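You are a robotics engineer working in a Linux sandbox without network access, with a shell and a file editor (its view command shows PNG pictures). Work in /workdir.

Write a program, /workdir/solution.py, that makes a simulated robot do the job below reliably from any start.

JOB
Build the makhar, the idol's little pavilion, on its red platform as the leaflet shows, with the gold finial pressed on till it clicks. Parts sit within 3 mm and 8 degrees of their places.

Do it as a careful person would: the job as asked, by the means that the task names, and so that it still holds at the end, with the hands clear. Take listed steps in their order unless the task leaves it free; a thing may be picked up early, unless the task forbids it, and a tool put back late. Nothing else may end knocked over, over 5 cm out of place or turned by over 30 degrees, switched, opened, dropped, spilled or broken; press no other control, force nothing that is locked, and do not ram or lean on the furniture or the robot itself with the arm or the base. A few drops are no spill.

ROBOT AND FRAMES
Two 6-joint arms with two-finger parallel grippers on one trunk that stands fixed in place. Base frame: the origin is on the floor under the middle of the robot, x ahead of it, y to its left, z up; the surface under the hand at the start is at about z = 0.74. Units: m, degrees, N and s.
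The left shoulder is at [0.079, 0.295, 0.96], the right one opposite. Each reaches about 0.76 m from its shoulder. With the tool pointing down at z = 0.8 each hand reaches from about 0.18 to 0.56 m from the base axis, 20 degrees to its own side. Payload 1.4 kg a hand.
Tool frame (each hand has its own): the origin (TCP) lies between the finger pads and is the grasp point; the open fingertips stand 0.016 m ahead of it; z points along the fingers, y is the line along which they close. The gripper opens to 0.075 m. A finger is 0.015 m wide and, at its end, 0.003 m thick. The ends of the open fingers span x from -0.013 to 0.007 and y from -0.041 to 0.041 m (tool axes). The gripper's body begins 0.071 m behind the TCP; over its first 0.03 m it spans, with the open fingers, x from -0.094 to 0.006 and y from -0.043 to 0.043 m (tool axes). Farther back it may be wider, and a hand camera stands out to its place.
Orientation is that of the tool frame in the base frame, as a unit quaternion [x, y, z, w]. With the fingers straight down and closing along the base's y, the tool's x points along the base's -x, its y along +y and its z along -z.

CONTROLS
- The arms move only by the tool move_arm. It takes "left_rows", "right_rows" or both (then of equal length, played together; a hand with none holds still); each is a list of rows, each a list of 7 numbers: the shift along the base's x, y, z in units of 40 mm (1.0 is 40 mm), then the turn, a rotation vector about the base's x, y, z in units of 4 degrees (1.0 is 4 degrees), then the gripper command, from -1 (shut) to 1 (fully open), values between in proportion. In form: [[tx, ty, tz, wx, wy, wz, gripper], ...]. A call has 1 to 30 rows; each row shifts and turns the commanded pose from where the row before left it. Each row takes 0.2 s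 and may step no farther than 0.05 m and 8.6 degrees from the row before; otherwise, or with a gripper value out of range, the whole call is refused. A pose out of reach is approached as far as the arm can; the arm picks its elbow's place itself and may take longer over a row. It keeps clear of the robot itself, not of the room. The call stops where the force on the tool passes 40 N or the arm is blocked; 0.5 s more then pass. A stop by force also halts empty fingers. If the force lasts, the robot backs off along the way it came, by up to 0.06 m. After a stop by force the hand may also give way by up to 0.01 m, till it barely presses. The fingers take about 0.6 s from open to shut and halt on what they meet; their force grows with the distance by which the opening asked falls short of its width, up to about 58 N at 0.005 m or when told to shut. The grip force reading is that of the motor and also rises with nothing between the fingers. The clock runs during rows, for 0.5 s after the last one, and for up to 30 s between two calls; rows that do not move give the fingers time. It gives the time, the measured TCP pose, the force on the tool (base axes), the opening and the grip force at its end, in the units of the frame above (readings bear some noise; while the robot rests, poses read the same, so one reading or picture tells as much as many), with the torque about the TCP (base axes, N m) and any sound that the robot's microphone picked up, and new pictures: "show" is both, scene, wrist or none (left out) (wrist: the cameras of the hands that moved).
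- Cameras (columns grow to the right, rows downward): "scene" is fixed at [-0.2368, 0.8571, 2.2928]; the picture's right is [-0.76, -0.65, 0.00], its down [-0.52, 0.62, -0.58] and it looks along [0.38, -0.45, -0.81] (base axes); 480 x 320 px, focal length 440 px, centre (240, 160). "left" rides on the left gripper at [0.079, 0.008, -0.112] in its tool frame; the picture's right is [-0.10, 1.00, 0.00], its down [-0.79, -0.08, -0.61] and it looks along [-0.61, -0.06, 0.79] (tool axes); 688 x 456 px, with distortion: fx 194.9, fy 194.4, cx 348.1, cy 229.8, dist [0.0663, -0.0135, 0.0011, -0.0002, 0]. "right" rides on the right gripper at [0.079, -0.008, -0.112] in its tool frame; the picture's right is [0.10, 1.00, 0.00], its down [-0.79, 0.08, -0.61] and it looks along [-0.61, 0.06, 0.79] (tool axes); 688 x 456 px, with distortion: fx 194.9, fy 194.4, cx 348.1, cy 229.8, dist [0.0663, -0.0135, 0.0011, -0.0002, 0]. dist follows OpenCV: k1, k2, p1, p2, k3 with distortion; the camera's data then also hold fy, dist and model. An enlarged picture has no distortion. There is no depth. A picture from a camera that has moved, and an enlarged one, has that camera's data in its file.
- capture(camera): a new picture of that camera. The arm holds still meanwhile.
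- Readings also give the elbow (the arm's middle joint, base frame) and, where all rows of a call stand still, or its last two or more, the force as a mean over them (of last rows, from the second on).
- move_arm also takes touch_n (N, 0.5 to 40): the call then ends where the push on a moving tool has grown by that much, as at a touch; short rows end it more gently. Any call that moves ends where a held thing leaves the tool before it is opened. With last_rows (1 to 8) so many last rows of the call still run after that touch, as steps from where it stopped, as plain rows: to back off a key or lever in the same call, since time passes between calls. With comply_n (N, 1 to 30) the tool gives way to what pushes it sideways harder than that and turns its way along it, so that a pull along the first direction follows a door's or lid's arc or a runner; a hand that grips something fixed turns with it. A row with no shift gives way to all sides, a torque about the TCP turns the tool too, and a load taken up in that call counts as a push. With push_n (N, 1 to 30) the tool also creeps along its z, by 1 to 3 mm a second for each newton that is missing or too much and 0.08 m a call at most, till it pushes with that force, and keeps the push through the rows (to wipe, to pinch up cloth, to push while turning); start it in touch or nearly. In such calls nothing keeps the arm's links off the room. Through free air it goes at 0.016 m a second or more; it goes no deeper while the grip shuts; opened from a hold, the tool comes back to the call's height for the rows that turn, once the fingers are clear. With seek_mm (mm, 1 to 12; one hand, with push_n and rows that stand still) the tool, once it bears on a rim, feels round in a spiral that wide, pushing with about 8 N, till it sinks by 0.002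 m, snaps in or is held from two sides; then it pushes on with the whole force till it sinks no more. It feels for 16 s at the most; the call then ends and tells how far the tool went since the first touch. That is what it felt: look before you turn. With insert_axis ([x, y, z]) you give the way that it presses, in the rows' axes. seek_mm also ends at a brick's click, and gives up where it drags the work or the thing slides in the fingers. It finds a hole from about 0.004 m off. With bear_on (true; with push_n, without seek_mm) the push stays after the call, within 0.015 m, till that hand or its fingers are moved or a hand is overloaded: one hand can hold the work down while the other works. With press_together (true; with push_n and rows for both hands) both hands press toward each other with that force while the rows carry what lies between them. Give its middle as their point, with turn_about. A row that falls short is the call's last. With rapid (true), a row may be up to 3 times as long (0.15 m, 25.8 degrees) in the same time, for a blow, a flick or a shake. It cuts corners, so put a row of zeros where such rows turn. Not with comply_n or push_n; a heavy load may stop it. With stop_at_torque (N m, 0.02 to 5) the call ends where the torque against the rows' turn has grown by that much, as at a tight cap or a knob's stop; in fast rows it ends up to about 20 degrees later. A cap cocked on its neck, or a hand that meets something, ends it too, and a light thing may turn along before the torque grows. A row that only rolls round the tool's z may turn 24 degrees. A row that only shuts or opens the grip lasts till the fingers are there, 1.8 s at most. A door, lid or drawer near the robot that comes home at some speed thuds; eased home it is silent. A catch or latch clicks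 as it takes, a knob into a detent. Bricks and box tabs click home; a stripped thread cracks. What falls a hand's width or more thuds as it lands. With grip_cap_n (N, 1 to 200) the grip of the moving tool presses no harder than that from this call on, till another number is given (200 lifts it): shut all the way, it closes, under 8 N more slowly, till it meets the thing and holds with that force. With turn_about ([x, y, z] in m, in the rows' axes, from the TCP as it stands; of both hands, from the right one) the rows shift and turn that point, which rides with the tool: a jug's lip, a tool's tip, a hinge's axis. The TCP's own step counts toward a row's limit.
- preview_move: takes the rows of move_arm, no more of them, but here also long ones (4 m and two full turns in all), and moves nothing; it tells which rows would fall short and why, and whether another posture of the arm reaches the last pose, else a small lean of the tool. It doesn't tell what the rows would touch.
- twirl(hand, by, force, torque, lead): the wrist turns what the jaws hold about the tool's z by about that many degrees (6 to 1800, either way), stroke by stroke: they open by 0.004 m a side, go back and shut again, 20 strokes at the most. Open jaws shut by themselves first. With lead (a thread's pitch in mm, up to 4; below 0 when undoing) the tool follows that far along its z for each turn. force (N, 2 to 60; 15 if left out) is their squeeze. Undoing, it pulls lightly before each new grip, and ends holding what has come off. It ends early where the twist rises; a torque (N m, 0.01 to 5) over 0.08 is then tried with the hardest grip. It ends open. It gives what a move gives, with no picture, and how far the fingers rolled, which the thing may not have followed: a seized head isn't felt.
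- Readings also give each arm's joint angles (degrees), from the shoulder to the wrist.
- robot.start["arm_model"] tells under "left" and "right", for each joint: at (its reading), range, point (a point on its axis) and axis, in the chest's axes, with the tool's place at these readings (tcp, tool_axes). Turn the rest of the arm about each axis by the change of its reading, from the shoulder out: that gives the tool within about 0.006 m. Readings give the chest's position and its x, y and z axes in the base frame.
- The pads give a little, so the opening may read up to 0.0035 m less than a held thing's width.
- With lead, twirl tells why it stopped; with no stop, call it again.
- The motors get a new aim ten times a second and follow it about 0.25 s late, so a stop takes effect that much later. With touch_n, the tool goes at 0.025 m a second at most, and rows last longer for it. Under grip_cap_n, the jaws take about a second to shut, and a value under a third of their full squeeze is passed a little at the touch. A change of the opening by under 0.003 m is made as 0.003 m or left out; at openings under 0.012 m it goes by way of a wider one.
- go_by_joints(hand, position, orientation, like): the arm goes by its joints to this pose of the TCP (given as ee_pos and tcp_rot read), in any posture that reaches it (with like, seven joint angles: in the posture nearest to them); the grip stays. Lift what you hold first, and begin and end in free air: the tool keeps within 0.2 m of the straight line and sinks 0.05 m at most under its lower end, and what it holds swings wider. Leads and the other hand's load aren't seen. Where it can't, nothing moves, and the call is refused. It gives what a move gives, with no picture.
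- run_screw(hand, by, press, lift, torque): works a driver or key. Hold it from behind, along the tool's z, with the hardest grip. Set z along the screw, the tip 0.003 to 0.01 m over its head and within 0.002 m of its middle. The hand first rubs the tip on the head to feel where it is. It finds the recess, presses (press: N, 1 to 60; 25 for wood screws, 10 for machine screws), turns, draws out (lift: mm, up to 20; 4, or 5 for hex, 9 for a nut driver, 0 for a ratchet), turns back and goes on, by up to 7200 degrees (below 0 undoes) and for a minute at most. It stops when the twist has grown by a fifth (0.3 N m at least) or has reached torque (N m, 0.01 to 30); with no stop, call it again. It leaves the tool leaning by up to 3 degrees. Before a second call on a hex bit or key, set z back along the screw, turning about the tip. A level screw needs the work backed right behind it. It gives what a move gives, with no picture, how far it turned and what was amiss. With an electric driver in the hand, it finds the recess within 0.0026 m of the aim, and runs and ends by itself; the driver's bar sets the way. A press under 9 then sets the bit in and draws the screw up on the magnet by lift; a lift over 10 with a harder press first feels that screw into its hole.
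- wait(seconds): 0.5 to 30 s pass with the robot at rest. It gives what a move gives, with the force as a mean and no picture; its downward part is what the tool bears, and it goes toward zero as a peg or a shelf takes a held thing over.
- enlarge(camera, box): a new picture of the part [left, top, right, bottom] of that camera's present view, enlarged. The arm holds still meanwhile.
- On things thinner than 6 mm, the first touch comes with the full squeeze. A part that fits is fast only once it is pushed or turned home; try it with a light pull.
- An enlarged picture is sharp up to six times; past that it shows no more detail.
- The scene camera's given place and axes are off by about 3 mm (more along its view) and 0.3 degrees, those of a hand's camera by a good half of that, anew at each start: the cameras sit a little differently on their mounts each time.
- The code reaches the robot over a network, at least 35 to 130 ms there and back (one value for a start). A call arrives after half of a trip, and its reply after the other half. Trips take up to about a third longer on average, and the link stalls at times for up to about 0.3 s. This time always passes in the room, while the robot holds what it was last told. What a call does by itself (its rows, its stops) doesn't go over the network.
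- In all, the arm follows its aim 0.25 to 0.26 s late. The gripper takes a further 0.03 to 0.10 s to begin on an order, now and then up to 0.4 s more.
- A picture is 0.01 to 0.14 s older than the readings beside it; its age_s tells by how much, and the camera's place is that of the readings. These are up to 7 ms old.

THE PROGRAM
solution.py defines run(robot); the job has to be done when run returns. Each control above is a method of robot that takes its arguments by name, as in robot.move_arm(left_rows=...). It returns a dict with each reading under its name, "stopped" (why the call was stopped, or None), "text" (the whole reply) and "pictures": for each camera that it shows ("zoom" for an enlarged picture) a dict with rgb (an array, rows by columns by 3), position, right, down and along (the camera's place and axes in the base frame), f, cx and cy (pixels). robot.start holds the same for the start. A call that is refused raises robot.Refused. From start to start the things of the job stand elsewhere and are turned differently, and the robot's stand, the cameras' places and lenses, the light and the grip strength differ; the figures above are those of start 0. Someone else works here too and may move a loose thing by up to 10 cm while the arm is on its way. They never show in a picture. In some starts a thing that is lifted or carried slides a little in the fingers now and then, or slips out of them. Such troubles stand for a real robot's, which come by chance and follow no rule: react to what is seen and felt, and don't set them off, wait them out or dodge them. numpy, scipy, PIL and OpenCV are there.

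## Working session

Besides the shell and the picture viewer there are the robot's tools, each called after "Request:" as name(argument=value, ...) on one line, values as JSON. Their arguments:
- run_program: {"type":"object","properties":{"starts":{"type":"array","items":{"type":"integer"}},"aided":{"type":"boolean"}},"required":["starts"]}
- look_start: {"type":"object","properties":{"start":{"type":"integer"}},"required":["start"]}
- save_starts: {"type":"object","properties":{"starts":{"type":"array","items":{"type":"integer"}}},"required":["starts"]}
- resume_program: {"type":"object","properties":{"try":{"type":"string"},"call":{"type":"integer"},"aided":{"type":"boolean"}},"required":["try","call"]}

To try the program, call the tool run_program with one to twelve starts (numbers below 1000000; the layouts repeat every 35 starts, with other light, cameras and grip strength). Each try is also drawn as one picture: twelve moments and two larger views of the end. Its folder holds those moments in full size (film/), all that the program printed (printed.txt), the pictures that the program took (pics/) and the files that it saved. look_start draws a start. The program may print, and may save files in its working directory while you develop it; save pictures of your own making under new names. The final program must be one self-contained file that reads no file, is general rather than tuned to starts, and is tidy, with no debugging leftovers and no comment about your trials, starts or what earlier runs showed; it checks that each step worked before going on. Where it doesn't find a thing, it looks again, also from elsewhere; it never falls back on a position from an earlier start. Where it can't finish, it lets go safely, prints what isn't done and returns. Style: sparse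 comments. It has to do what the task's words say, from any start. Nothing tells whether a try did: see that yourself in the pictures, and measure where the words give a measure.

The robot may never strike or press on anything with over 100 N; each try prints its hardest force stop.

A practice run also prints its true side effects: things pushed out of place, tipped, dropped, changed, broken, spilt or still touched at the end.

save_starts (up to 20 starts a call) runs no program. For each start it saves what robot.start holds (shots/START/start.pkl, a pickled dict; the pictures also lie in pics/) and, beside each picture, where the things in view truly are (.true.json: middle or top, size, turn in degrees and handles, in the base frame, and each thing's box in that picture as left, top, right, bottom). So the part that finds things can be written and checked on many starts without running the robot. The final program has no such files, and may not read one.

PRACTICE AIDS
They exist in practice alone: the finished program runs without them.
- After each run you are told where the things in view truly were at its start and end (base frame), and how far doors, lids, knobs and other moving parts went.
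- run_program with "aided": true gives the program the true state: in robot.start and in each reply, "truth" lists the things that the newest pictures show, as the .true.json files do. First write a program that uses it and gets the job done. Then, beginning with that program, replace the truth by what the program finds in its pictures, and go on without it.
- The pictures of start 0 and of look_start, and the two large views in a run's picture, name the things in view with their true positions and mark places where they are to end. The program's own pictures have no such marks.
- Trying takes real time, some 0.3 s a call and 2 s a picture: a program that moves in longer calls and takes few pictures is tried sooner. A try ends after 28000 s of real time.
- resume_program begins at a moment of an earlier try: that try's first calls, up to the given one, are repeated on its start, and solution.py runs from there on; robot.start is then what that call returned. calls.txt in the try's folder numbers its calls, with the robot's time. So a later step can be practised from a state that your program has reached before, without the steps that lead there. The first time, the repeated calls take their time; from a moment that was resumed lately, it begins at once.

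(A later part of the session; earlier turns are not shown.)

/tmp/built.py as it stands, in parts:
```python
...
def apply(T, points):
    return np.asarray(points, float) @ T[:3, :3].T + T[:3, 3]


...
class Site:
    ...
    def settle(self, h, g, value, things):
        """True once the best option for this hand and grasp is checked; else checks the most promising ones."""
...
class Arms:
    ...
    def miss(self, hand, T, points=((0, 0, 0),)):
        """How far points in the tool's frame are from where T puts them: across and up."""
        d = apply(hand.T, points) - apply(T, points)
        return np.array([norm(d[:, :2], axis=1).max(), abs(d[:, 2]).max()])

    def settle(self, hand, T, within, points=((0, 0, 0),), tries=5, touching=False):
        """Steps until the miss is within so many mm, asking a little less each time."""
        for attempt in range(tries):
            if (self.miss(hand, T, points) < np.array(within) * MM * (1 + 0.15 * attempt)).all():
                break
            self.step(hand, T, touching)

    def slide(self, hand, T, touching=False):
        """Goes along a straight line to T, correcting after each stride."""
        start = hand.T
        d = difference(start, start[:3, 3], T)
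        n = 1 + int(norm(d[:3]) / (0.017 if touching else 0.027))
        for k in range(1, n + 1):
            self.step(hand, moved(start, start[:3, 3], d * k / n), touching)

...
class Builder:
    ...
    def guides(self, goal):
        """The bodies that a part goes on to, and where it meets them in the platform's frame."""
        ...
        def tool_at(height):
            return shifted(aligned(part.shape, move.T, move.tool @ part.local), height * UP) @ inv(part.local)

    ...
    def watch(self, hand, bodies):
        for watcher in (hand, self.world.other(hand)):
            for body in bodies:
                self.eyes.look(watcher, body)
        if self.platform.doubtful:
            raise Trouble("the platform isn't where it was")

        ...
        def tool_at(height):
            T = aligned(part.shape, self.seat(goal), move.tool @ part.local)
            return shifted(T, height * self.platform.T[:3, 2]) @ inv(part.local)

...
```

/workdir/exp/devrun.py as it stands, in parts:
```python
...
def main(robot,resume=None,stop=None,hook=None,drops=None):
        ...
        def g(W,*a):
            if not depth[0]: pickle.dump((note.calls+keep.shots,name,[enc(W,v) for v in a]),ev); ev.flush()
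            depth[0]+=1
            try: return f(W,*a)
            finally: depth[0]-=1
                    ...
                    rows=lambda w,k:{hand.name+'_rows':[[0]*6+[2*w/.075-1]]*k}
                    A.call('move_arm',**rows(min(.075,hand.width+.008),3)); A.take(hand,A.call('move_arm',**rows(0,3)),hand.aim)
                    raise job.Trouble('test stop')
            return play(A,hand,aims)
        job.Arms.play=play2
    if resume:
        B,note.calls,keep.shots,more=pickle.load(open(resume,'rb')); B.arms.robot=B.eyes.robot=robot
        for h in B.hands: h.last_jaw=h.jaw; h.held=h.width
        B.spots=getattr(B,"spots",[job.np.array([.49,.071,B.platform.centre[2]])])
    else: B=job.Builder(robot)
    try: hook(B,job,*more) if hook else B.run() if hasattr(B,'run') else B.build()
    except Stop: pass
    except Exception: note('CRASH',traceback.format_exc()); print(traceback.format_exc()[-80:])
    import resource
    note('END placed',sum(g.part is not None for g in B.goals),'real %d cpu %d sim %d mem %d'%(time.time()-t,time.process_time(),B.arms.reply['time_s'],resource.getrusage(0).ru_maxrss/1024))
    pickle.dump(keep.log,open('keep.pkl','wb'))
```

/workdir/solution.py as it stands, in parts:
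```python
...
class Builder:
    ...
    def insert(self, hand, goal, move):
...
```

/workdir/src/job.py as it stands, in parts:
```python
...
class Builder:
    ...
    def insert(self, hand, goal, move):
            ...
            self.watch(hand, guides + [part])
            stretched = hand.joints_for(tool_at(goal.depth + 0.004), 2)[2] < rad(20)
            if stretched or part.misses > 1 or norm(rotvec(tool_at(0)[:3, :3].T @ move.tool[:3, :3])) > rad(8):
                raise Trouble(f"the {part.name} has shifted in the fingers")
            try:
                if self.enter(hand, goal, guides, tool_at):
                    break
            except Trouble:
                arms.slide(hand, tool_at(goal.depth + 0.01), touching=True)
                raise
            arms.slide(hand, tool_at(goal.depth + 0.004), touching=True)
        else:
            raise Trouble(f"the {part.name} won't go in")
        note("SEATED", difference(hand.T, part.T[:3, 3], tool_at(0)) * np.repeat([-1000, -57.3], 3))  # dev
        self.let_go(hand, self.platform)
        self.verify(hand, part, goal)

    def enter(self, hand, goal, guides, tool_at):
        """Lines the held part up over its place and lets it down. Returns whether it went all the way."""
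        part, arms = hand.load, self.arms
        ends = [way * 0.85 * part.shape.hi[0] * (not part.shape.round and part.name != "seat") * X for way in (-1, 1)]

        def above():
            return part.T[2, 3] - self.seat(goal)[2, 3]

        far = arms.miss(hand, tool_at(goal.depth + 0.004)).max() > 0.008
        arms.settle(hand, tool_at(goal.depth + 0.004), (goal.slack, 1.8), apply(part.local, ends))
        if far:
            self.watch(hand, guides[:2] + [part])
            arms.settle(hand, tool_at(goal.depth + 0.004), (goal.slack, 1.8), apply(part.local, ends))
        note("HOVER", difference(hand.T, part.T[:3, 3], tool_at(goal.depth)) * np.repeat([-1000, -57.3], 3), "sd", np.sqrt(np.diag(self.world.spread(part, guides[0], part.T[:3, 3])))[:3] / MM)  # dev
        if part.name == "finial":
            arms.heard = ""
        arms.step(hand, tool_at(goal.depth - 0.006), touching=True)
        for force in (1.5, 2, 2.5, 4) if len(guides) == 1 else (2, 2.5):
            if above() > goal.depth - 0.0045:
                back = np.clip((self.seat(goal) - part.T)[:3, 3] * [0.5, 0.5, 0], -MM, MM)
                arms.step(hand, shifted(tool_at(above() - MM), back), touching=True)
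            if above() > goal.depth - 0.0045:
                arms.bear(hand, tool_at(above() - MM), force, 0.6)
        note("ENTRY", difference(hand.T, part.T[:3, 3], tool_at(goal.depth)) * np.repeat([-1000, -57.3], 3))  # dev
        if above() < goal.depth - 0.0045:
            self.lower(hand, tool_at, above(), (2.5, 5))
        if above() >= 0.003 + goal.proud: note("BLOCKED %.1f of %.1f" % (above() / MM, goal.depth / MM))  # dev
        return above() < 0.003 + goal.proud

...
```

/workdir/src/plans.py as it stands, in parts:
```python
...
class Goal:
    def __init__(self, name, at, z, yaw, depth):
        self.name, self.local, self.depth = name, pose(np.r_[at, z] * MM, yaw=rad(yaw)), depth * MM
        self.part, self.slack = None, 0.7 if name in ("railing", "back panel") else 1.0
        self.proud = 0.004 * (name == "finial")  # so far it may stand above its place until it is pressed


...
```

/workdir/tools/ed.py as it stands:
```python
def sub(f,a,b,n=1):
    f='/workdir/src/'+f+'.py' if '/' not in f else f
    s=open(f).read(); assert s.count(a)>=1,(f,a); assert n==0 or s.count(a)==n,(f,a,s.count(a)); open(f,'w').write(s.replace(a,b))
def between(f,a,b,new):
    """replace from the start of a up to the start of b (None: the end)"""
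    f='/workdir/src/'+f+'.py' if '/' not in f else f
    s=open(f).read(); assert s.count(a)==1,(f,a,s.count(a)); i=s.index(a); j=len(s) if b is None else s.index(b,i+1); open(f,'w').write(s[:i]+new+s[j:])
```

```bash
cd /workdir && awk '$1>=560 && $1<=640' runs/060_start401/out.txt | grep -vE " (OBSERVER) " | awk '/ STEP /{printf "%s STEP t%s q(%.0f %.0f %.0f %.0f) d(%.1f %.1f %.1f %.1f) got(%.1f %.1f %.1f %.1f) ahead(%.1f %.1f %.1f %.1f) ",$1,$4,$5,$6,$7,$8,$23,$24,$25,$26,$29,$30,$31,$32,$17,$18,$19,$20; for(i=36;i<=NF;i++) printf "%s ",$i; print ""; next} {print}' | cut -c1-175 | tail -62; awk '$1>=932 && $1<=975' runs/060_start401/out.txt | grep -vE " (STEP|LOOK|TRAVEL|BEAR|OBSERVER) " | cut -c1-165 | head
```

```text
582 STEP t0 q(-17 0 114 21) d(-0.1 0.4 -0.1 0.5) got(-0.2 0.1 -0.1 0.1) ahead(-0.1 0.7 -0.2 1.0) [ 1.35 -0.21 3.29 -0.29 -0.73 0.33] 
583 STEP t0 q(-17 0 114 22) d(0.0 0.3 -0.0 0.4) got(0.1 0.1 -0.1 0.1) ahead(0.2 0.7 0.1 1.1) [ 1.35 -0.16 3.2 -0.33 -0.62 0.08] 
584 STEP t0 q(-17 0 114 22) d(-0.1 0.3 0.1 0.3) got(-0.2 -0.0 -0.0 0.1) ahead(-0.1 0.8 0.6 1.2) [ 1.19 -0.21 3.19 -0.17 -0.63 0.18] 
585 LOOK left pillar share 0.26 n 95 q 0.90 s 6 [ 2.92 -0.25 -0.25 -0.12  2.12  0.  ] 0.8 #259
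586 LOOK left arch share 0.80 n 79 q 0.68 s 0 [-0.05 -0.01 -0.06 -0.02  0.1  -0.01]  #260
587 LOOK right pillar share 0.55 n 225 q 0.84 s 3 [0.35 0.12 0.2  0.26 0.01 0.  ]  #261
588 LOOK right pillar share 0.71 n 294 q 0.78 s 17 [ 1.88  0.47 -0.03  0.44  0.83 -0.01]  #262
589 LOOK right arch share 0.84 n 162 q 0.81 s 3 [-0.12 -0.67  0.81  0.04 -0.18 -0.19]  #263
590 STEP t0 q(-17 0 114 22) d(0.2 1.1 -0.6 0.2) got(0.4 0.6 -0.4 -0.3) ahead(0.3 0.9 -0.3 1.2) [ 0.31 -0.93 3.99 -0.55 -0.73 -0.23] 
591 STEP t0 q(-17 1 113 21) d(-0.1 0.6 -0.2 0.4) got(-0.3 0.2 -0.2 -0.1) ahead(-0.1 1.1 -0.2 1.4) [ 1.18 -1.53 3.95 -0.29 -0.85 -0.2 ] 
592 STEP t0 q(-17 1 113 21) d(0.1 0.4 -0.0 0.5) got(0.1 0.1 -0.0 0.0) ahead(0.3 1.1 0.2 1.5) [ 1.49 -0.66 3.74 -0.27 -0.81 0.02] 
593 STEP t0 q(-17 1 113 21) d(0.0 0.4 0.0 0.5) got(0.2 0.0 -0.1 0.1) ahead(0.2 1.2 0.4 1.6) [ 1.56 -0.5 3.86 -0.39 -0.74 -0.18] 
594 STEP t0 q(-17 1 113 21) d(-0.1 0.3 0.1 0.4) got(-0.2 0.1 0.3 -0.4) ahead(-0.1 1.3 0.7 1.7) [ 1.73 -0.48 2.47 -0.21 -0.82 0.12] 
594 HOVER [ 1.87 -0.44  6.95 -0.21 -0.82  0.12] sd [1.05 3.67 0.4 ]
595 STEP t1 q(-17 1 113 21) d(0.0 0.7 1.7 -1.6) got(-0.0 0.5 1.4 -4.0) ahead(0.2 1.4 0.8 0.6) [ 9.45 -3.06 9.58 -0.71 -2.89 -0.21] 
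596 STEP t1 q(-17 2 115 17) d(0.2 -0.5 -1.3 4.8) got(0.5 -0.3 -1.7 3.9) ahead(0.3 0.2 -0.3 1.9) [ 4.94 -0.2 2.4 -0.4 -0.92 -0.12] 
598 BEAR left 2 [ 2.34 -0.15  0.01 -0.16 -0.57 -0.02] [0.6, 1.1, 3.1] w 21.0
599 STEP t1 q(-17 1 113 22) d(-0.1 -0.3 0.1 0.8) got(-0.1 -0.1 0.0 -0.1) ahead(-0.1 0.3 0.7 1.9) [ 3.2 -1.1 1.12 -0.29 -0.63 0.02] 
601 BEAR left 2.5 [ 2.11 -0.32 -0.17 -0.06 -0.44  0.  ] [-3.1, 0.8, 3.0] w 21.0
601 ENTRY [ 2.18 -0.33  6.22 -0.06 -0.44  0.  ]
601 BLOCKED 39.2 of 33.0
602 STEP t1 q(-17 1 113 22) d(-0.0 -0.1 0.3 0.2) got(-0.0 -0.2 0.3 -0.6) ahead(-0.0 0.4 0.8 1.8) [ 2.29 -1.05 2.12 -0.3 -0.74 -0.1 ] 
603 LOOK left arch share 0.80 n 82 q 0.70 s 1 [ 0.27 -0.04 -0.02  0.08 -0.22 -0.03]  #264
604 LOOK right pillar share 0.55 n 225 q 0.81 s 24 [ 1.36 -0.67  0.33  0.19  0.38  0.  ] 0.4 #265
605 LOOK right pillar share 0.74 n 275 q 0.85 s 8 [-4.14 -0.78 -0.22  0.38 -1.93 -0.02] 1.5 #266
606 LOOK right arch share 0.85 n 160 q 0.81 s 2 [ 0.88  0.05  0.59  0.07 -0.23 -0.26]  #267
607 STEP t0 q(-17 1 113 21) d(-0.3 -0.4 0.4 1.1) got(-0.2 -0.3 0.3 0.0) ahead(-0.2 0.2 0.8 1.9) [ 4.32 -0.39 2.06 -0.14 -1.04 0.05] 
608 STEP t0 q(-17 1 113 21) d(-0.1 -0.1 0.1 1.1) got(-0.1 -0.0 0.0 0.0) ahead(-0.1 0.3 0.6 2.2) [ 4.05 -0.8 2.06 -0.12 -1.04 0.08] 
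609 STEP t0 q(-17 1 113 21) d(0.0 -0.1 0.0 1.1) got(0.2 0.1 -0.1 0.2) ahead(0.2 0.3 0.5 2.4) [ 4.07 -0.46 2.05 -0.27 -0.87 0.18] 
610 STEP t0 q(-17 1 113 21) d(-0.1 -0.2 0.2 0.9) got(-0.2 0.0 -0.0 0.0) ahead(-0.2 0.2 0.8 2.7) [ 3.92 -0.8 1.93 -0.11 -0.88 0.09] 
611 STEP t0 q(-17 1 113 21) d(0.0 -0.2 0.2 0.9) got(0.1 -0.2 0.1 -0.0) ahead(0.1 0.2 0.8 2.9) [ 3.32 -0.79 2.07 -0.22 -0.89 0.11] 
611 HOVER [ 3.47 -0.76  6.6  -0.22 -0.89  0.11] sd [1.11 3.8  0.6 ]
612 STEP t1 q(-17 1 113 21) d(0.0 0.4 1.9 -1.4) got(-0.1 0.1 1.9 -4.0) ahead(0.1 1.2 1.0 1.8) [ 8.62 -2.35 8.27 -0.81 -2.78 0.03] 
613 STEP t1 q(-17 1 115 17) d(0.1 -0.3 -1.4 4.7) got(0.3 -0.5 -1.7 4.4) ahead(0.2 0.1 -0.2 3.1) [ 1.89 -0.34 3.33 -0.16 -0.67 -0.06] 
615 BEAR left 2 [-0.68  0.46  0.09  0.02 -0.18 -0.02] [-0.6, 1.1, 2.0] w 21.0
616 STEP t1 q(-17 1 113 22) d(-0.0 0.4 -0.3 0.1) got(0.1 0.1 -0.2 -0.1) ahead(-0.1 1.2 -0.1 2.8) [ 0.07 0.88 1.48 -0.02 -0.29 0.06] 
618 BEAR left 2.5 [-1.16  0.63 -0.52  0.07  0.13 -0.05] [-4.1, 1.3, 1.0] w 21.0
618 ENTRY [-1.18  0.62  4.92  0.07  0.13 -0.05]
618 BLOCKED 37.9 of 33.0
619 STEP t1 q(-17 1 113 23) d(-0.0 0.2 0.1 -0.4) got(0.1 0.2 0.0 -0.6) ahead(-0.1 1.2 0.8 1.8) [ 0.68 1.01 0.87 0.03 -0.17 0.19] 
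620 LOOK left pillar share 0.24 n 108 q 0.84 s 2 [ 0.09  0.99 -0.24 -0.43 -0.21 -0.  ]  #268
621 LOOK left arch share 0.80 n 88 q 0.69 s 16 [ 0.65 -0.12  0.58 -0.13 -1.48 -0.03]  #269
622 LOOK right pillar share 0.55 n 240 q 0.82 s 3 [-2.41  0.86 -0.26 -0.42 -1.4  -0.01] 0.8 #270
623 LOOK right pillar share 0.70 n 274 q 0.84 s 1 [ 0.61 -0.55  0.27  0.1  -0.02 -0.  ]  #271
624 LOOK right arch share 0.85 n 164 q 0.79 s 5 [-0.19 -0.94  0.64  0.02 -0.55 -0.17]  #272
625 STEP t0 q(-17 1 113 22) d(0.1 0.4 -1.1 2.3) got(0.2 0.3 -1.3 2.3) ahead(0.2 1.2 -0.2 3.1) [ 1.03 -0.41 2.69 -0.06 -0.44 -0.13] 
626 STEP t0 q(-17 1 112 24) d(0.0 0.2 0.2 0.1) got(-0.2 0.0 0.3 -0.5) ahead(0.1 1.2 0.9 2.8) [ 1.33 -0.96 1.8 -0.1 -0.62 -0.04] 
627 STEP t0 q(-17 1 112 24) d(0.1 0.2 -0.1 0.5) got(0.2 -0.0 -0.0 -0.0) ahead(0.2 1.2 0.1 3.1) [ 1.51 -0.51 1.99 -0.23 -0.61 -0.06] 
628 STEP t0 q(-17 1 112 24) d(-0.0 0.2 -0.1 0.5) got(0.0 0.1 -0.1 0.0) ahead(-0.1 1.3 0.1 3.1) [ 1.76 -0.27 1.98 -0.17 -0.61 -0.07] 
629 STEP t0 q(-17 1 112 24) d(-0.1 0.1 -0.0 0.5) got(-0.1 0.0 -0.0 0.0) ahead(-0.1 1.3 0.3 3.1) [ 1.75 -0.34 2.08 -0.17 -0.61 -0.03] 
629 HOVER [ 1.84 -0.38  6.44 -0.17 -0.61 -0.03] sd [1.12 4.   0.53]
630 STEP t1 q(-17 1 112 24) d(-0.0 0.5 1.9 -1.8) got(0.1 0.3 1.5 -3.7) ahead(-0.1 1.4 1.0 1.8) [ 8.02 -1.75 8.71 -0.72 -2.38 -0.11] 
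631 STEP t1 q(-17 1 114 20) d(-0.0 -0.4 -1.1 3.9) got(-0.1 -0.5 -1.2 3.5) ahead(-0.1 0.3 -0.1 3.2) [ 2.26 -0.93 2.41 -0.26 -0.67 0.19] 
633 BEAR left 2 [-0.51  0.29 -0.58 -0.08  0.   -0.04] [-5.3, 0.5, 0.5] w 21.0
634 STEP t1 q(-17 1 112 25) d(-0.1 0.2 -0.0 -0.2) got(-0.1 0.3 0.0 -0.9) ahead(-0.1 1.4 0.3 2.0) [ 1.99 -0. 0.83 -0.1 -0.52 0.04] 
636 BEAR left 2.5 [ 0.1   0.22 -1.25  0.24  0.2   0.05] [-0.6, 0.1, 3.2] w 21.0
636 ENTRY [0.08 0.29 2.16 0.24 0.2  0.05]
636 BLOCKED 35.2 of 33.0
637 STEP t1 q(-17 2 112 25) d(0.1 -0.2 -0.0 -0.0) got(0.3 -0.1 -0.1 0.1) ahead(0.2 0.3 0.4 2.4) [ 0.13 0.37 -0.94 -0.13 0.25 -0.02] 
638 LOOK left pillar share 0.31 n 117 q 0.82 s 1 [-0.25  0.12  0.27 -0.18 -0.07  0.  ]  #273
639 LOOK left arch share 0.80 n 108 q 0.81 s 7 [ 0.73 -0.    1.66 -0.41 -3.18  0.06] 1.5 #274
640 LOOK right pillar share 0.59 n 230 q 0.79 s 20 [-1.18  0.22  0.14 -0.06 -0.64  0.  ] 0.4 #275
932 ENTRY [ 1.17  0.82 -0.12  0.17 -0.37  0.14]
932 BLOCKED 32.9 of 33.0
942 HOVER [ 0.6   0.75  3.88  0.13 -0.09 -0.07] sd [1.03 3.2  0.55]
949 ENTRY [-3.6   1.41 -8.16  0.52  1.12  0.18]
951 SEATED [ 2.3  -0.26  0.48  0.03 -0.49  0.02]
962 PLACED arch [3.18 0.67] [-1.81 -2.55  0.58 -0.11  0.05  0.66] 0
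962 CHECKPOINT arch real 1712 cpu 67 sim 862
962 PLAN arch [2.6]
962 PICK arch right rest [ 0.6  -0.11  0.8 ] lean 60 grasp [17.44  0.    6.9 ] [ 0.87  0.   -0.5 ]
```

```bash
cd /workdir && for d in runs/0*_start*; do s=${d##*start}; if [ $((s%35)) = 16 ] && [ -f $d/out.txt ]; then echo $d $(grep -c ' BLOCKED' $d/out.txt) $(grep -E "INSERT arch" $d/out.txt | cut -c1-100 | tr '\n' '|'); fi; done; grep -E "PICK arch|HELD|INSERT arch" runs/060_start401/out.txt | awk '$1>520 && $1<600' | cut -c1-150; python - <<'E'
import cv2,numpy as np
ims=[]
for n in (260,261,262,263,274,277):
    im=cv2.imread(f'runs/060_start401/k/{n}.jpg')
    im=cv2.resize(im,(620,411)); cv2.putText(im,str(n),(5,20),0,.6,(255,0,0),2); ims.append(im)
cv2.imwrite('/tmp/a.png',np.vstack([np.hstack(ims[:3]),np.hstack(ims[3:])]))
E
```

```text
runs/021_start51 4 632 INSERT arch left [0. 0.06 0.19] lean 45 [-16.77 1.99 120.86 12.06 1.94 -2.08]|
runs/022_start16 1 618 INSERT arch left [0. 0.06 0.19] lean 45 [-17.03 1.66 121.23 12.05 2.38 -2.46]|660 INSERT arch right [ 0. -0.06 0.19] lean 59 [ 54.36 44.53 65.02 39.95 -52.74 53.59]|
runs/054_start331 0 576 INSERT arch left [0. 0.06 0.19] lean 53 [-17.09 -1.86 129.94 -0.59 1.95 -1.63]|626 INSERT arch right [ 0. -0.06 0.19] lean 60 [ 54.57 43.25 68.51 36.31 -53.85 53.33]|
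runs/060_start401 14 565 INSERT arch left [0. 0.06 0.19] lean 45 [-17.08 2.03 120.68 12.79 2.32 -1.95]|693 INSERT arch left [0. 0.06 0.19] lean 38 [-16.74 5.88 113.14 22.64 1.57 -2.17]|780 INSERT arch left [0. 0.06 0.19] lean 25 [-16.52 16.35 95.33 43.41 1.1 -2.26]|871 INSERT arch left [0. 0.06 0.19] lean 13 [-16.29 27.62 77.44 61.86 0.58 -2.25]|985 INSERT arch right [ 0. -0.06 0.19] lean 60 [ 54.6 43.46 66.6 37.53 -53.97 51.95]|
538 PICK arch right rest [ 0.54 -0.16  0.8 ] lean 60 grasp [-32.56   0.     6.9 ] [ 0.87  0.   -0.5 ]
549 HELD [0.66 0.3 ] width 21.0
553 PICK arch left air [0.3  0.04 1.13] lean 67 grasp [-32.07   0.     8.83] [ 0.71  0.   -0.71]
565 HELD [1.08 0.54] width 21.0
565 INSERT arch left [0.   0.06 0.19] lean 45 [-17.08   2.03 120.68  12.79   2.32  -1.95]
```

View /tmp/a.png

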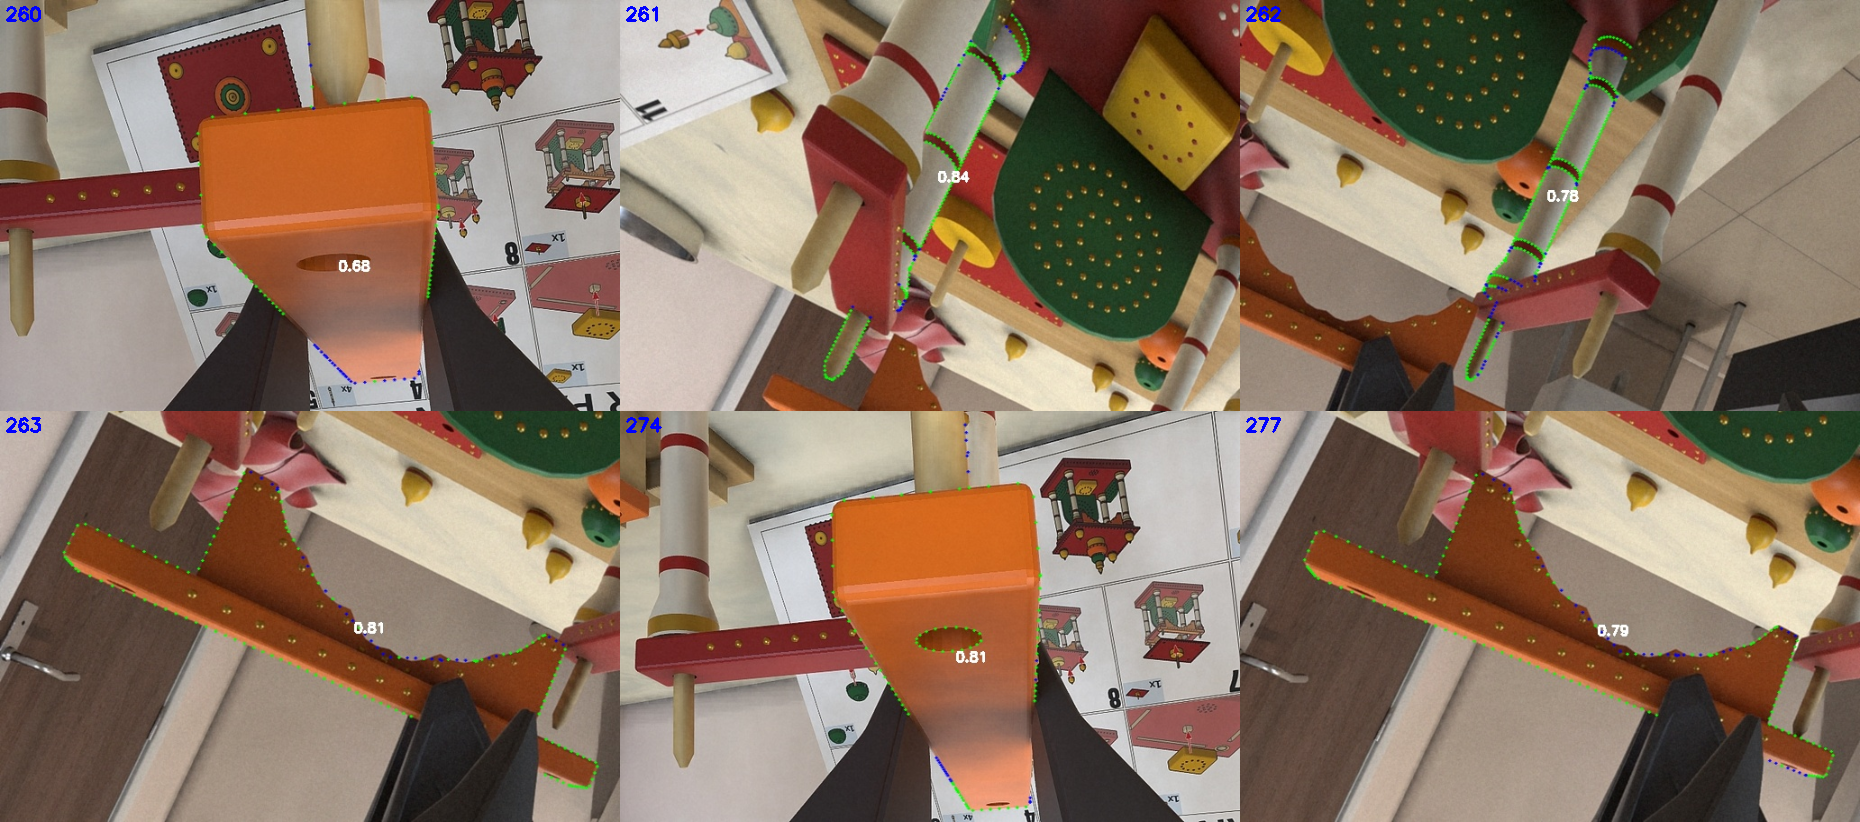

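```bash
cd /workdir && grep -n -i -E "arch|beam" src/shapes.py | cut -c1-220; python - <<'E'
import glob,re,collections,numpy as np
B=collections.Counter(); N=collections.Counter(); H=collections.defaultdict(list); per=[]
for d in sorted(glob.glob('/workdir/runs/0[2-6]*_start*/out.txt')):
    run=d.split('/')[-2]
    if run[:3] not in ('022','023','027','030','038','054','060'): continue
    cur=None; first=False; c=0
    for l in open(d):
        m=re.match(r'\d+ INSERT (.*) (left|right) ',l)
        if m: cur=m[1]; N[cur]+=1; first=True
        if ' BLOCKED' in l:
            B[cur]+=1; c+=cur=='arch'
        m=re.match(r'\d+ HOVER \[([^\]]*)\]',l)
        if m and first: H[cur].append(np.array(m[1].split(),float)); first=False
    if c: per.append((run,c))
for k in N:
    h=np.array(H[k]); print(k,N[k],'blocked',B[k],'first hover lateral>2mm',(np.hypot(h[:,0],h[:,1])>2).sum(),'z mean %.1f sd %.1f'%(h[:,2].mean(),h[:,2].std()))
print(per)
E
```

```text
203:def make_arch():
204:    s = make_bar("arch", ORANGE, 92, 78)
226:               + [("arch", x, 45, 58, 90) for x in (20, 76)] + [("beam", x, 50, 20, 90) for x in (-139, -85)]
233:        stands = {"pillar": [(17, 17, z, 0)], "arch": [(10, 10, z, 78), (10, 10, z, -78), (3, 3, z + 7, 78), (3, 3, z + 7, -78)],
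234:                  "beam": [(15, 5, z + 3, 35), (15, 5, z + 3, -35)], "railing": [(9, 38, z + 12, 0)], "back panel": [(60, 9, z + 12, 0)]}
257:    make_platform(), make_seat(), make_panel(), make_railing(), make_pillar(), make_arch(), make_roof(), make_rack(),
258:    make_leaflet(), make_bar("beam", RED, 68, 55).done(),
seat 85 blocked 0 first hover lateral>2mm 0 z mean 3.7 sd 0.8
railing 157 blocked 4 first hover lateral>2mm 3 z mean 3.9 sd 0.9
back panel 80 blocked 11 first hover lateral>2mm 10 z mean 3.7 sd 1.5
pillar 304 blocked 26 first hover lateral>2mm 0 z mean 3.8 sd 0.8
beam 152 blocked 3 first hover lateral>2mm 1 z mean 3.6 sd 1.2
arch 158 blocked 30 first hover lateral>2mm 4 z mean 3.8 sd 1.9
roof 76 blocked 6 first hover lateral>2mm 4 z mean 3.0 sd 1.5
corner dome 289 blocked 0 first hover lateral>2mm 1 z mean 3.9 sd 1.0
orange dome 74 blocked 0 first hover lateral>2mm 1 z mean 3.5 sd 2.2
green dome 74 blocked 6 first hover lateral>2mm 2 z mean 3.5 sd 2.0
finial 72 blocked 0 first hover lateral>2mm 0 z mean 4.0 sd 0.9
[('022_start25', 2), ('022_start7', 2), ('027_start90', 12), ('060_start401', 14)]
```

```bash
cd /workdir && sed -n 192,212p src/shapes.py | cut -c1-200; grep -E "INSERT arch|HOVER|ENTRY|TROUBLE" runs/027_start90/out.txt | sed -n '/INSERT arch/,+26p' | cut -c1-110 | head -16; awk '$1>=565 && $1<=582' runs/060_start401/out.txt | awk '/ STEP /{printf "%s STEP t%s d(%.1f %.1f %.1f %.1f) got(%.1f %.1f %.1f %.1f) ",$1,$4,$23,$24,$25,$26,$29,$30,$31,$32; for(i=36;i<=NF;i++) printf "%s ",$i; print ""; next} {print}' | cut -c1-150
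```

```text
    s.lathe([(8.5, 130.6), (12, 142.7), (12, 150)], CREAM, [(143, 149, YELLOW)])
    return s.lathe([(3.5, 150), (3.5, 190), (1.2, 195)], WOOD).done(True)


def make_bar(name, paint, half, hole):
    s = Shape(name, paint, 3).block(box(half, 11, (0, 12)), paint, 1.5)
    for x in (-hole, hole):
        s.ring((x, 0, 12), 4, HOLE, paint).ring((x, 0, 0), 4, HOLE, paint, -UP)
    return s


def make_arch():
    s = make_bar("arch", ORANGE, 92, 78)
    curve = [(62, -41), (52, -41), (45, -30), (31, -18), (19, -12.3), (0, -3.5)]
    for (x0, z0), (x1, z1) in zip(curve, curve[1:]):
        for way in (-1, 1):
            s.block(plate([(way * x0, z0), (way * x1, z1), (way * x0, 1), (way * x1, 1)], 2.5), ORANGE)
    return s.done()


def make_roof():
621 INSERT arch left [0.   0.06 0.19] lean 90 [-32.14  41.31 123.01 -74.09  36.19 -90.07]
635 HOVER [-0.55  0.25  3.48 -0.    0.01  0.02] sd [4.11 0.61 0.43]
636 ENTRY [-0.86 -0.68 -8.44  0.16  0.29  0.01]
655 INSERT arch right [ 0.   -0.06  0.19] lean 88 [ 52.72  42.14 118.14 -67.73 -42.62  91.13]
671 TROUBLE the arch has shifted in the fingers
671 INSERT arch right [ 0.   -0.06  0.19] lean 90 [ 55.37  46.01 113.73 -70.17 -54.17  89.26]
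695 HOVER [-0.12  0.24  7.99  0.66 -0.5  -0.06] sd [3.83 0.58 0.42]
702 ENTRY [-0.53  0.88  5.93 -0.54 -0.05  0.17]
714 HOVER [ 0.29  0.26  7.7   0.4  -0.34  0.01] sd [3.74 0.52 0.37]
721 ENTRY [-0.75  0.99  6.51 -0.45 -0.15  0.39]
733 HOVER [-0.01  0.14  8.06  0.5  -0.48  0.02] sd [3.7  0.52 0.36]
740 ENTRY [-0.32  0.07  3.82  2.32  0.02 -0.07]
752 HOVER [-0.73  1.16  6.73  1.05 -0.36  0.3 ] sd [3.84 0.64 0.43]
759 ENTRY [-0.6   0.12  5.06  1.2  -0.21  0.18]
772 HOVER [-0.25  0.16  6.5   0.7  -0.34 -0.01] sd [3.93 0.54 0.45]
779 ENTRY [ 0.23  0.13  5.96  0.63 -0.27  0.15]
565 LOOK left arch share 0.93 n 99 q 0.95 s 1 [-0.2   0.    0.23 -0.19  0.39 -0.13]  #252
565 HELD [1.08 0.54] width 21.0
565 INSERT arch left [0.   0.06 0.19] lean 45 [-17.08   2.03 120.68  12.79   2.32  -1.95]
565 OBSERVER [0.44 0.01 1.05]
567 TRAVEL right 3 [0.44 0.01 1.05] [-3.24  2.26  0.72 -0.39  0.06 -0.02] care 1
568 LOOK right platform share 0.27 n 183 q 0.93 s 1 [ 0.95 -0.21 -0.2  -0.03 -0.17 -0.1 ]  #253
570 TRAVEL right 2 [ 0.27 -0.42  1.03] [0.04 0.13 0.67 0.06 0.05 0.38] care 1
572 TRAVEL left 2 [0.45 0.19 0.99] [-3.5  -0.51 -4.53  0.36  1.05 -0.29] care 1
572 OBSERVER [ 0.39 -0.01  0.99]
574 TRAVEL right 2 [ 0.39 -0.01  0.99] [ 0.91 -0.9   3.82  0.15 -0.44 -0.13] care 1
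575 LOOK left pillar share 0.28 n 118 q 0.89 s 1 [-0.33  0.76  0.34  0.06  0.08  0.  ]  #254
576 LOOK left arch share 0.84 n 79 q 0.73 s 0 [ 0.1  -0.03  0.06  0.1  -0.11 -0.04]  #255
577 LOOK right pillar share 0.55 n 227 q 0.85 s 4 [-0.05  0.93 -0.11  0.48 -0.03  0.  ]  #256
578 LOOK right pillar share 0.71 n 276 q 0.81 s 7 [-0.07  0.24 -0.96  0.27  0.18  0.  ]  #257
579 LOOK right arch share 0.80 n 167 q 0.81 s 4 [-0.42 -1.01  0.66  0.24 -0.25 -0.21]  #258
580 STEP t0 d(0.3 0.3 2.4 -3.7) got(0.2 0.4 1.8 -3.9) [ 2.96 -1.7 3.75 -0.22 -0.68 -0.09] 
581 STEP t0 d(0.1 -0.1 0.6 0.2) got(0.2 -0.6 0.7 -0.3) [ 1.18 0.13 3.16 -0.22 -0.75 -0.1 ] 
582 STEP t0 d(-0.1 0.4 -0.1 0.5) got(-0.2 0.1 -0.1 0.1) [ 1.35 -0.21 3.29 -0.29 -0.73 0.33] 
```

```bash
cd /workdir; PYTHONPATH=tools python - <<'E'
from ed import *
sub('plans','''        self.proud = 0.004''','''        self.clear = self.depth + 0.01 * (name == "arch")  # an arch's apron gets between the beams before the pins get into it
        self.proud = 0.004''')
sub('job','''                arms.slide(hand, tool_at(goal.depth + 0.01), touching=True)
                raise
            arms.slide(hand, tool_at(goal.depth + 0.004), touching=True)
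''','''                arms.slide(hand, tool_at(goal.clear + 0.01), touching=True)
                raise
            arms.slide(hand, tool_at(goal.clear + 0.004), touching=True)
''')
sub('job','''        far = arms.miss(hand, tool_at(goal.depth + 0.004)).max() > 0.008
        arms.settle(hand, tool_at(goal.depth + 0.004), (goal.slack, 1.8), apply(part.local, ends))
        if far:
            self.watch(hand, guides[:2] + [part])
            arms.settle(hand, tool_at(goal.depth + 0.004), (goal.slack, 1.8), apply(part.local, ends))
''','''        def hover(height):
            arms.settle(hand, tool_at(height + 0.004), (goal.slack, 1.8), apply(part.local, ends))

        far = arms.miss(hand, tool_at(goal.depth + 0.004)).max() > 0.008
        if goal.clear > goal.depth:
            hover(goal.clear)
        hover(goal.depth)
        if far:
            self.watch(hand, guides[:2] + [part])
            hover(goal.depth)
''')
sub('/workdir/exp/devrun.py','''        B.spots=getattr''','''        for g in B.goals: g.clear=g.depth+.01*(g.name=='arch')
        B.spots=getattr''')
E
grep CHECKPOINT runs/060_start401/out.txt | sed -n 11,17p
```

```text
496 CHECKPOINT beam real 645 cpu 42 sim 431
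538 CHECKPOINT arch real 697 cpu 44 sim 466
962 CHECKPOINT arch real 1712 cpu 67 sim 862
1025 CHECKPOINT roof real 1810 cpu 70 sim 931
1071 CHECKPOINT corner dome real 1884 cpu 73 sim 971
1107 CHECKPOINT corner dome real 1972 cpu 75 sim 1010
1143 CHECKPOINT corner dome real 2055 cpu 77 sim 1048
```

```bash
cd /workdir && cat > exp/sol_res.py <<'E'
import sys,os
sys.path.insert(0,'/workdir/exp')
import devrun
def run(robot):
    devrun.main(robot,resume='/workdir/runs/060_start401/cp538.pkl',stop='roof')
E
cp exp/sol_res.py solution.py
```

```text
(no output)
```

Request:
resume_program(try="060_start401", call=538)

```text
start 401: the program ran to its end; ended at 635 s after 144 calls; force stops 0; side effects: none; picture: runs/061_start401/film.png
truly, at the start (base frame, m): red platform middle [0.465, 0.125, 0.759], turned -14.0 degrees; yellow seat middle [0.393, 0.296, 0.761], turned 80.0 degrees; green back panel middle [0.533, -0.285, 0.812], turned 0.0 degrees; green railing middle [0.488, -0.075, 0.779], turned -90.0 degrees; green railing middle [0.488, -0.175, 0.779], turned -90.0 degrees; cream pillar middle [0.66, -0.295, 0.859], turned -90.0 degrees; cream pillar middle [0.66, -0.215, 0.859], turned -90.0 degrees; cream pillar middle [0.66, -0.135, 0.859], turned -90.0 degrees; cream pillar middle [0.66, -0.055, 0.859], turned -90.0 degrees; red beam middle [0.384, -0.125, 0.766], turned -90.0 degrees; orange arch middle [0.543, -0.13, 0.783], turned -90.0 degrees; red beam middle [0.438, -0.125, 0.766], turned -90.0 degrees; orange arch middle [0.599, -0.13, 0.783], turned -90.0 degrees; red roof middle [0.593, 0.365, 0.794], turned -90.0 degrees; yellow corner dome middle [0.432, 0.608, 0.756], turned 18.0 degrees; yellow corner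 dome middle [0.569, 0.598, 0.756], turned 158.0 degrees
truly, at the end (base frame, m): red platform middle [0.465, 0.125, 0.759], turned -14.0 degrees; yellow seat middle [0.466, 0.13, 0.777], turned 76.0 degrees; green back panel middle [0.479, 0.178, 0.816], turned 166.0 degrees; green railing middle [0.541, 0.107, 0.783], turned -104.0 degrees; green railing middle [0.39, 0.144, 0.783], turned -104.0 degrees; cream pillar middle [0.554, 0.16, 0.858], turned -29.0 degrees; cream pillar middle [0.403, 0.197, 0.858], turned -44.0 degrees; cream pillar middle [0.528, 0.053, 0.858], turned -77.0 degrees; cream pillar middle [0.376, 0.091, 0.857], turned -74.0 degrees; red beam middle [0.54, 0.106, 0.924], turned -104.0 degrees; orange arch middle [0.479, 0.178, 0.916], turned -14.0 degrees; red beam middle [0.389, 0.144, 0.924], turned -104.0 degrees; orange arch middle [0.451, 0.072, 0.916], turned -14.0 degrees; red roof middle [0.593, 0.365, 0.794], turned -90.0 degrees; yellow corner dome middle [0.432, 0.608, 0.756], turned 18.0 degrees; yellow corner dome middle [0.569, 0.598, 0.756], turned 158.0 degrees
```

```bash
cd /workdir && cp keep/solution056.py solution.py; grep -E "INSERT|HOVER|ENTRY|BLOCKED|TROUBLE|PLACED|SEATED|END|CRASH" runs/061_start401/out.txt | cut -c1-130; awk '$1>=570 && $1<=600' runs/061_start401/out.txt | awk '/ STEP /{printf "%s STEP t%s ",$1,$4; for(i=36;i<=NF;i++) printf "%s ",$i; print ""; next} / TRAVEL /{print}' | cut -c1-120
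```

```text
566 INSERT arch left [0.   0.06 0.19] lean 45 [-16.85   1.79 120.99  12.54   1.83  -2.16]
593 HOVER [-0.9   0.48  2.69  0.13  0.23 -0.04] sd [1.05 3.99 0.25]
595 ENTRY [-0.83  0.41 -5.67  0.13  0.34 -0.2 ]
598 SEATED [ 1.39 -0.57  0.35 -0.11  0.06  0.03]
605 PLACED arch [0.82 0.15] [ 0.72 -0.27  0.29  0.09 -0.04  0.11] 0
616 TROUBLE the arch has moved
630 TROUBLE the grip on the arch failed
643 INSERT arch right [ 0.   -0.06  0.19] lean 91 [ 28.33  42.43 121.82 -75.15  53.36 -88.86]
670 HOVER [-0.01 -0.21  1.94 -0.36  0.45  0.08] sd [1.06 3.93 0.39]
671 ENTRY [ 0.09  0.85 -7.73 -0.08  0.3  -0.21]
674 SEATED [-0.21 -0.08  0.29  0.1  -0.27  0.04]
682 PLACED arch [1.15 0.37] [-1.15 -0.08 -0.11 -0.35 -0.07  0.09] 0
682 END placed 12 real 253 cpu 11 sim 634 mem 138
571 TRAVEL right 2 [ 0.27 -0.42  1.03] [-1.66 -0.4   0.98  0.08  0.15  0.36] care 1
573 TRAVEL left 2 [0.45 0.19 0.99] [-2.34  1.14 -5.67  0.19  1.05  0.14] care 1
575 TRAVEL right 2 [ 0.39 -0.01  0.99] [ 0.87 -0.36  1.29 -0.13 -0.46 -0.16] care 1
581 STEP t0 [-1.59 -0.05 -0.46 -0.08 0.49 -0.25] 
582 STEP t0 [-1.68 0.27 -2.11 0.05 0.47 0.01] 
583 STEP t0 [ 0.36 1.2 -0.97 0.14 -0.11 0.26] 
584 STEP t0 [-0.8 0.22 -1.47 0.12 0.29 0.07] 
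585 STEP t0 [-0.97 0.77 -2.21 0.07 0.1 0.1 ] 
586 STEP t0 [-1.31 0.6 -2.46 -0.03 0.41 -0.19] 
587 STEP t0 [-0.7 0.21 -0.71 -0.03 0.1 0.15] 
593 STEP t0 [-0.86 0.48 -1.15 0.13 0.23 -0.04] 
594 STEP t1 [ 1.18 -0.38 1.98 -0.16 -0.15 0.15] 
595 STEP t1 [-0.11 0.35 -0.55 0.13 0.34 -0.2 ] 
596 STEP t1 [ 0.76 -0.27 0.91 -0.13 0.06 0.07] 
597 STEP t1 [ 1.34 0.11 0.86 -0.11 0.06 -0.01] 
598 STEP t1 [ 1.39 -0.57 1.37 -0.11 0.06 0.03] 
```

```bash
cd /workdir && awk '$1>=605 && $1<=643' runs/061_start401/out.txt | awk '/ STEP /{printf "%s STEP t%s q(%.0f %.0f %.0f %.0f) ",$1,$4,$5,$6,$7,$8; for(i=36;i<=NF;i++) printf "%s ",$i; print ""; next} {print}' | cut -c1-160; echo; awk '$1>=962 && $1<=985' runs/060_start401/out.txt | grep -v STEP | cut -c1-150
```

```text
605 LOOK right arch share 0.98 n 178 q 0.84 s 10 [ 1.31 -0.21  1.8  -0.41 -0.25  0.01]  #19
605 PLACED arch [0.82 0.15] [ 0.72 -0.27  0.29  0.09 -0.04  0.11] 0
605 CHECKPOINT arch real 129 cpu 7 sim 547
605 PLAN arch [2.6]
605 PICK arch right rest [ 0.6  -0.11  0.8 ] lean 60 grasp [17.44 -0.    6.9 ] [ 0.87  0.   -0.5 ]
609 TRAVEL right 2 [ 0.6  -0.16  0.83] [-0.58  1.74 -0.44 -0.13 -0.09  0.67] care 1
610 LOOK right arch share 0.62 n 87 q 0.80 s 5 [ 3.05  0.31 -9.51 -4.44 17.18 -5.03]  #20
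614 STEP t0 q(4 77 25 72) [-6.97 -0.85 1.49 -0.03 0.2 0.23] 
616 STEP t0 q(2 76 24 78) [-10.1 -0.35 6.19 -0.09 -0.82 0.03] 
616 TROUBLE the arch has moved
616 PLAN arch [2.1]
616 PICK arch right rest [ 0.59 -0.12  0.8 ] lean 74 grasp [ 2.26 19.79  6.  ] [-0.13 -0.99 -0.  ]
622 TRAVEL right 4 [ 0.55 -0.11  0.81] [-0.98 -1.51  0.77  0.15 -0.36  0.57] care 1
623 LOOK right arch share 0.55 n 114 q 0.78 s 25 [ 1.15 -5.73  4.8   4.36  0.26 -2.07] 0.8 #21
624 STEP t0 q(30 50 125 -65) [-0.85 -0.76 0.77 -0.32 -0.14 0.67] 
625 LOOK right arch share 0.65 n 112 q 0.75 s 4 [-0.62  0.55 -0.21 -0.36 -0.29  0.21]  #22
626 STEP t0 q(27 51 121 -62) [-0.66 -0.22 -0.13 0.28 -0.14 0.13] 
627 WIDTH 21.0 for 12.0
629 STEP t0 q(26 54 117 -60) [ 1.24 -2.3 1.93 -0.14 -0.45 0.08] 
630 STEP t0 q(28 51 121 -63) [ 0.12 0.28 1.79 0.04 -0.19 0.32] 
630 TROUBLE the grip on the arch failed
630 PLAN arch [2.2]
630 PICK arch right rest [ 0.59 -0.17  0.8 ] lean 73 grasp [-37.26  19.79   6.  ] [ 0.13 -0.99 -0.  ]
634 TRAVEL right 4 [ 0.55 -0.17  0.82] [-1.71  1.6   2.06  0.01  0.01  0.  ] care 1
635 LOOK right arch share 0.75 n 141 q 0.67 s 26 [ 0.01  3.43  5.76 -2.7  -1.21  4.43] 0.8 #23
636 STEP t0 q(30 49 127 -68) [-0.92 -0.16 1.27 0.22 -0.09 -0.06] 
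637 LOOK right arch share 0.82 n 137 q 0.67 s 7 [ 1.52  1.39 -1.23  0.03  1.3   0.66]  #24
638 STEP t0 q(27 51 123 -68) [-1.81 -1.03 -2.86 -0.34 0.65 -0.29] 
639 STEP t0 q(27 51 122 -66) [-0.27 0.19 -0.66 -0.13 0.43 0.05] 
640 WIDTH 10.8 for 12.0
641 STEP t0 q(26 54 116 -64) [-1.03 0.02 -2.8 -0.33 0.79 0.11] 
642 STEP t0 q(26 50 117 -61) [-0.61 0.26 -1.39 -0.34 0.68 0.01] 
643 LOOK right arch share 0.58 n 86 q 0.80 s 10 [ 1.44 -0.23 -0.91  0.24  1.1   2.12]  #25
643 HELD [2.02 1.98] width 10.8
643 INSERT arch right [ 0.   -0.06  0.19] lean 91 [ 28.33  42.43 121.82 -75.15  53.36 -88.86]
643 OBSERVER [0.28 0.06 1.  ]

962 LOOK right arch share 0.82 n 152 q 0.83 s 3 [-1.89 -1.66  0.74  0.45  0.12  0.76]  #382
962 PLACED arch [3.18 0.67] [-1.81 -2.55  0.58 -0.11  0.05  0.66] 0
962 CHECKPOINT arch real 1712 cpu 67 sim 862
962 PLAN arch [2.6]
962 PICK arch right rest [ 0.6  -0.11  0.8 ] lean 60 grasp [17.44  0.    6.9 ] [ 0.87  0.   -0.5 ]
966 TRAVEL right 3 [ 0.6  -0.16  0.83] [-3.19  1.99 -6.45 -0.05  1.26  0.43] care 1
967 LOOK right arch share 0.47 n 81 q 0.89 s 5 [ 1.62 -0.19  0.63  0.03 -0.19  0.13]  #383
970 LOOK right arch share 0.34 n 18 q 0.92 s 1 [ 0.28 -0.1   0.34 -0.07 -0.09 -0.19]  #384
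980 WIDTH 21.0 for 22.0
985 LOOK right arch share 0.89 n 98 q 0.83 s 3 [-0.18 -0.97  1.06 -0.61 -0.22  0.35]  #385
985 HELD [2.14 0.39] width 21.0
985 INSERT arch right [ 0.   -0.06  0.19] lean 60 [ 54.6   43.46  66.6   37.53 -53.97  51.95]
985 OBSERVER [0.4  0.24 1.04]
```

```bash
cd /workdir && python - <<'E'
import cv2,numpy as np
ims=[]
for f,t in [('060_start401/k/383','060 #383'),('061_start401/k/20','061 #20'),('061_start401/k/21','#21'),('061_start401/k/22','#22'),('061_start401/k/23','#23'),('061_start401/k/3','#3')]:
    im=cv2.imread(f'runs/{f}.jpg')
    im=cv2.resize(im,(620,411)); cv2.putText(im,t,(5,20),0,.6,(255,0,0),2); ims.append(im)
cv2.imwrite('/tmp/a.png',np.vstack([np.hstack(ims[:3]),np.hstack(ims[3:])]))
E
awk '$1<=553' runs/061_start401/out.txt | awk '/ STEP /{printf "%s STEP t%s q(%.0f %.0f %.0f %.0f) ",$1,$4,$5,$6,$7,$8; for(i=36;i<=NF;i++) printf "%s ",$i; print ""; next} {print}' | cut -c1-140
```

```text
538 CHECKPOINT arch real 0 cpu 0 sim 466
538 PLAN arch [3.7, 6.7]
538 PICK arch right rest [ 0.54 -0.16  0.8 ] lean 60 grasp [-32.56   0.     6.9 ] [ 0.87  0.   -0.5 ]
540 TRAVEL right 3 [ 0.54 -0.22  0.84] [-0.78 -0.35  2.38 -0.07  0.02  0.05] care 1
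541 LOOK right arch share 0.56 n 100 q 0.88 s 8 [-1.98 -1.04 -0.71  0.03  0.39 -0.12]  #1
543 STEP t0 q(-4 58 59 69) [-0.73 -2.58 1.4 0.1 -0.03 -0.12] 
544 STEP t0 q(1 57 69 52) [-0.07 -0.3 -0.37 -0.1 -0.18 -0.09] 
545 STEP t0 q(2 57 69 51) [-1.74 0.93 0.07 -0.08 0.25 0.43] 
546 STEP t0 q(4 57 70 47) [-1.41 0.33 -1.94 0.1 0.09 0.27] 
547 STEP t0 q(4 57 71 46) [ 1.9 -0.62 0.29 -0.31 -0.46 0.1 ] 
548 STEP t0 q(4 57 70 46) [ 0.34 0.35 0.89 -0.09 0.08 0.02] 
549 WIDTH 21.0 for 22.0
550 STEP t0 q(4 57 70 47) [-1.55 -0.25 -0.62 -0.06 0.3 0.09] 
551 STEP t0 q(4 56 70 49) [ 0.42 0.44 1.42 -0.07 0.22 -0.1 ] 
552 LOOK right arch share 0.87 n 102 q 0.81 s 1 [ 0.13 -1.2   0.66 -0.08 -0.47 -0.05]  #2
552 HELD [1.36 0.44] width 21.0
```

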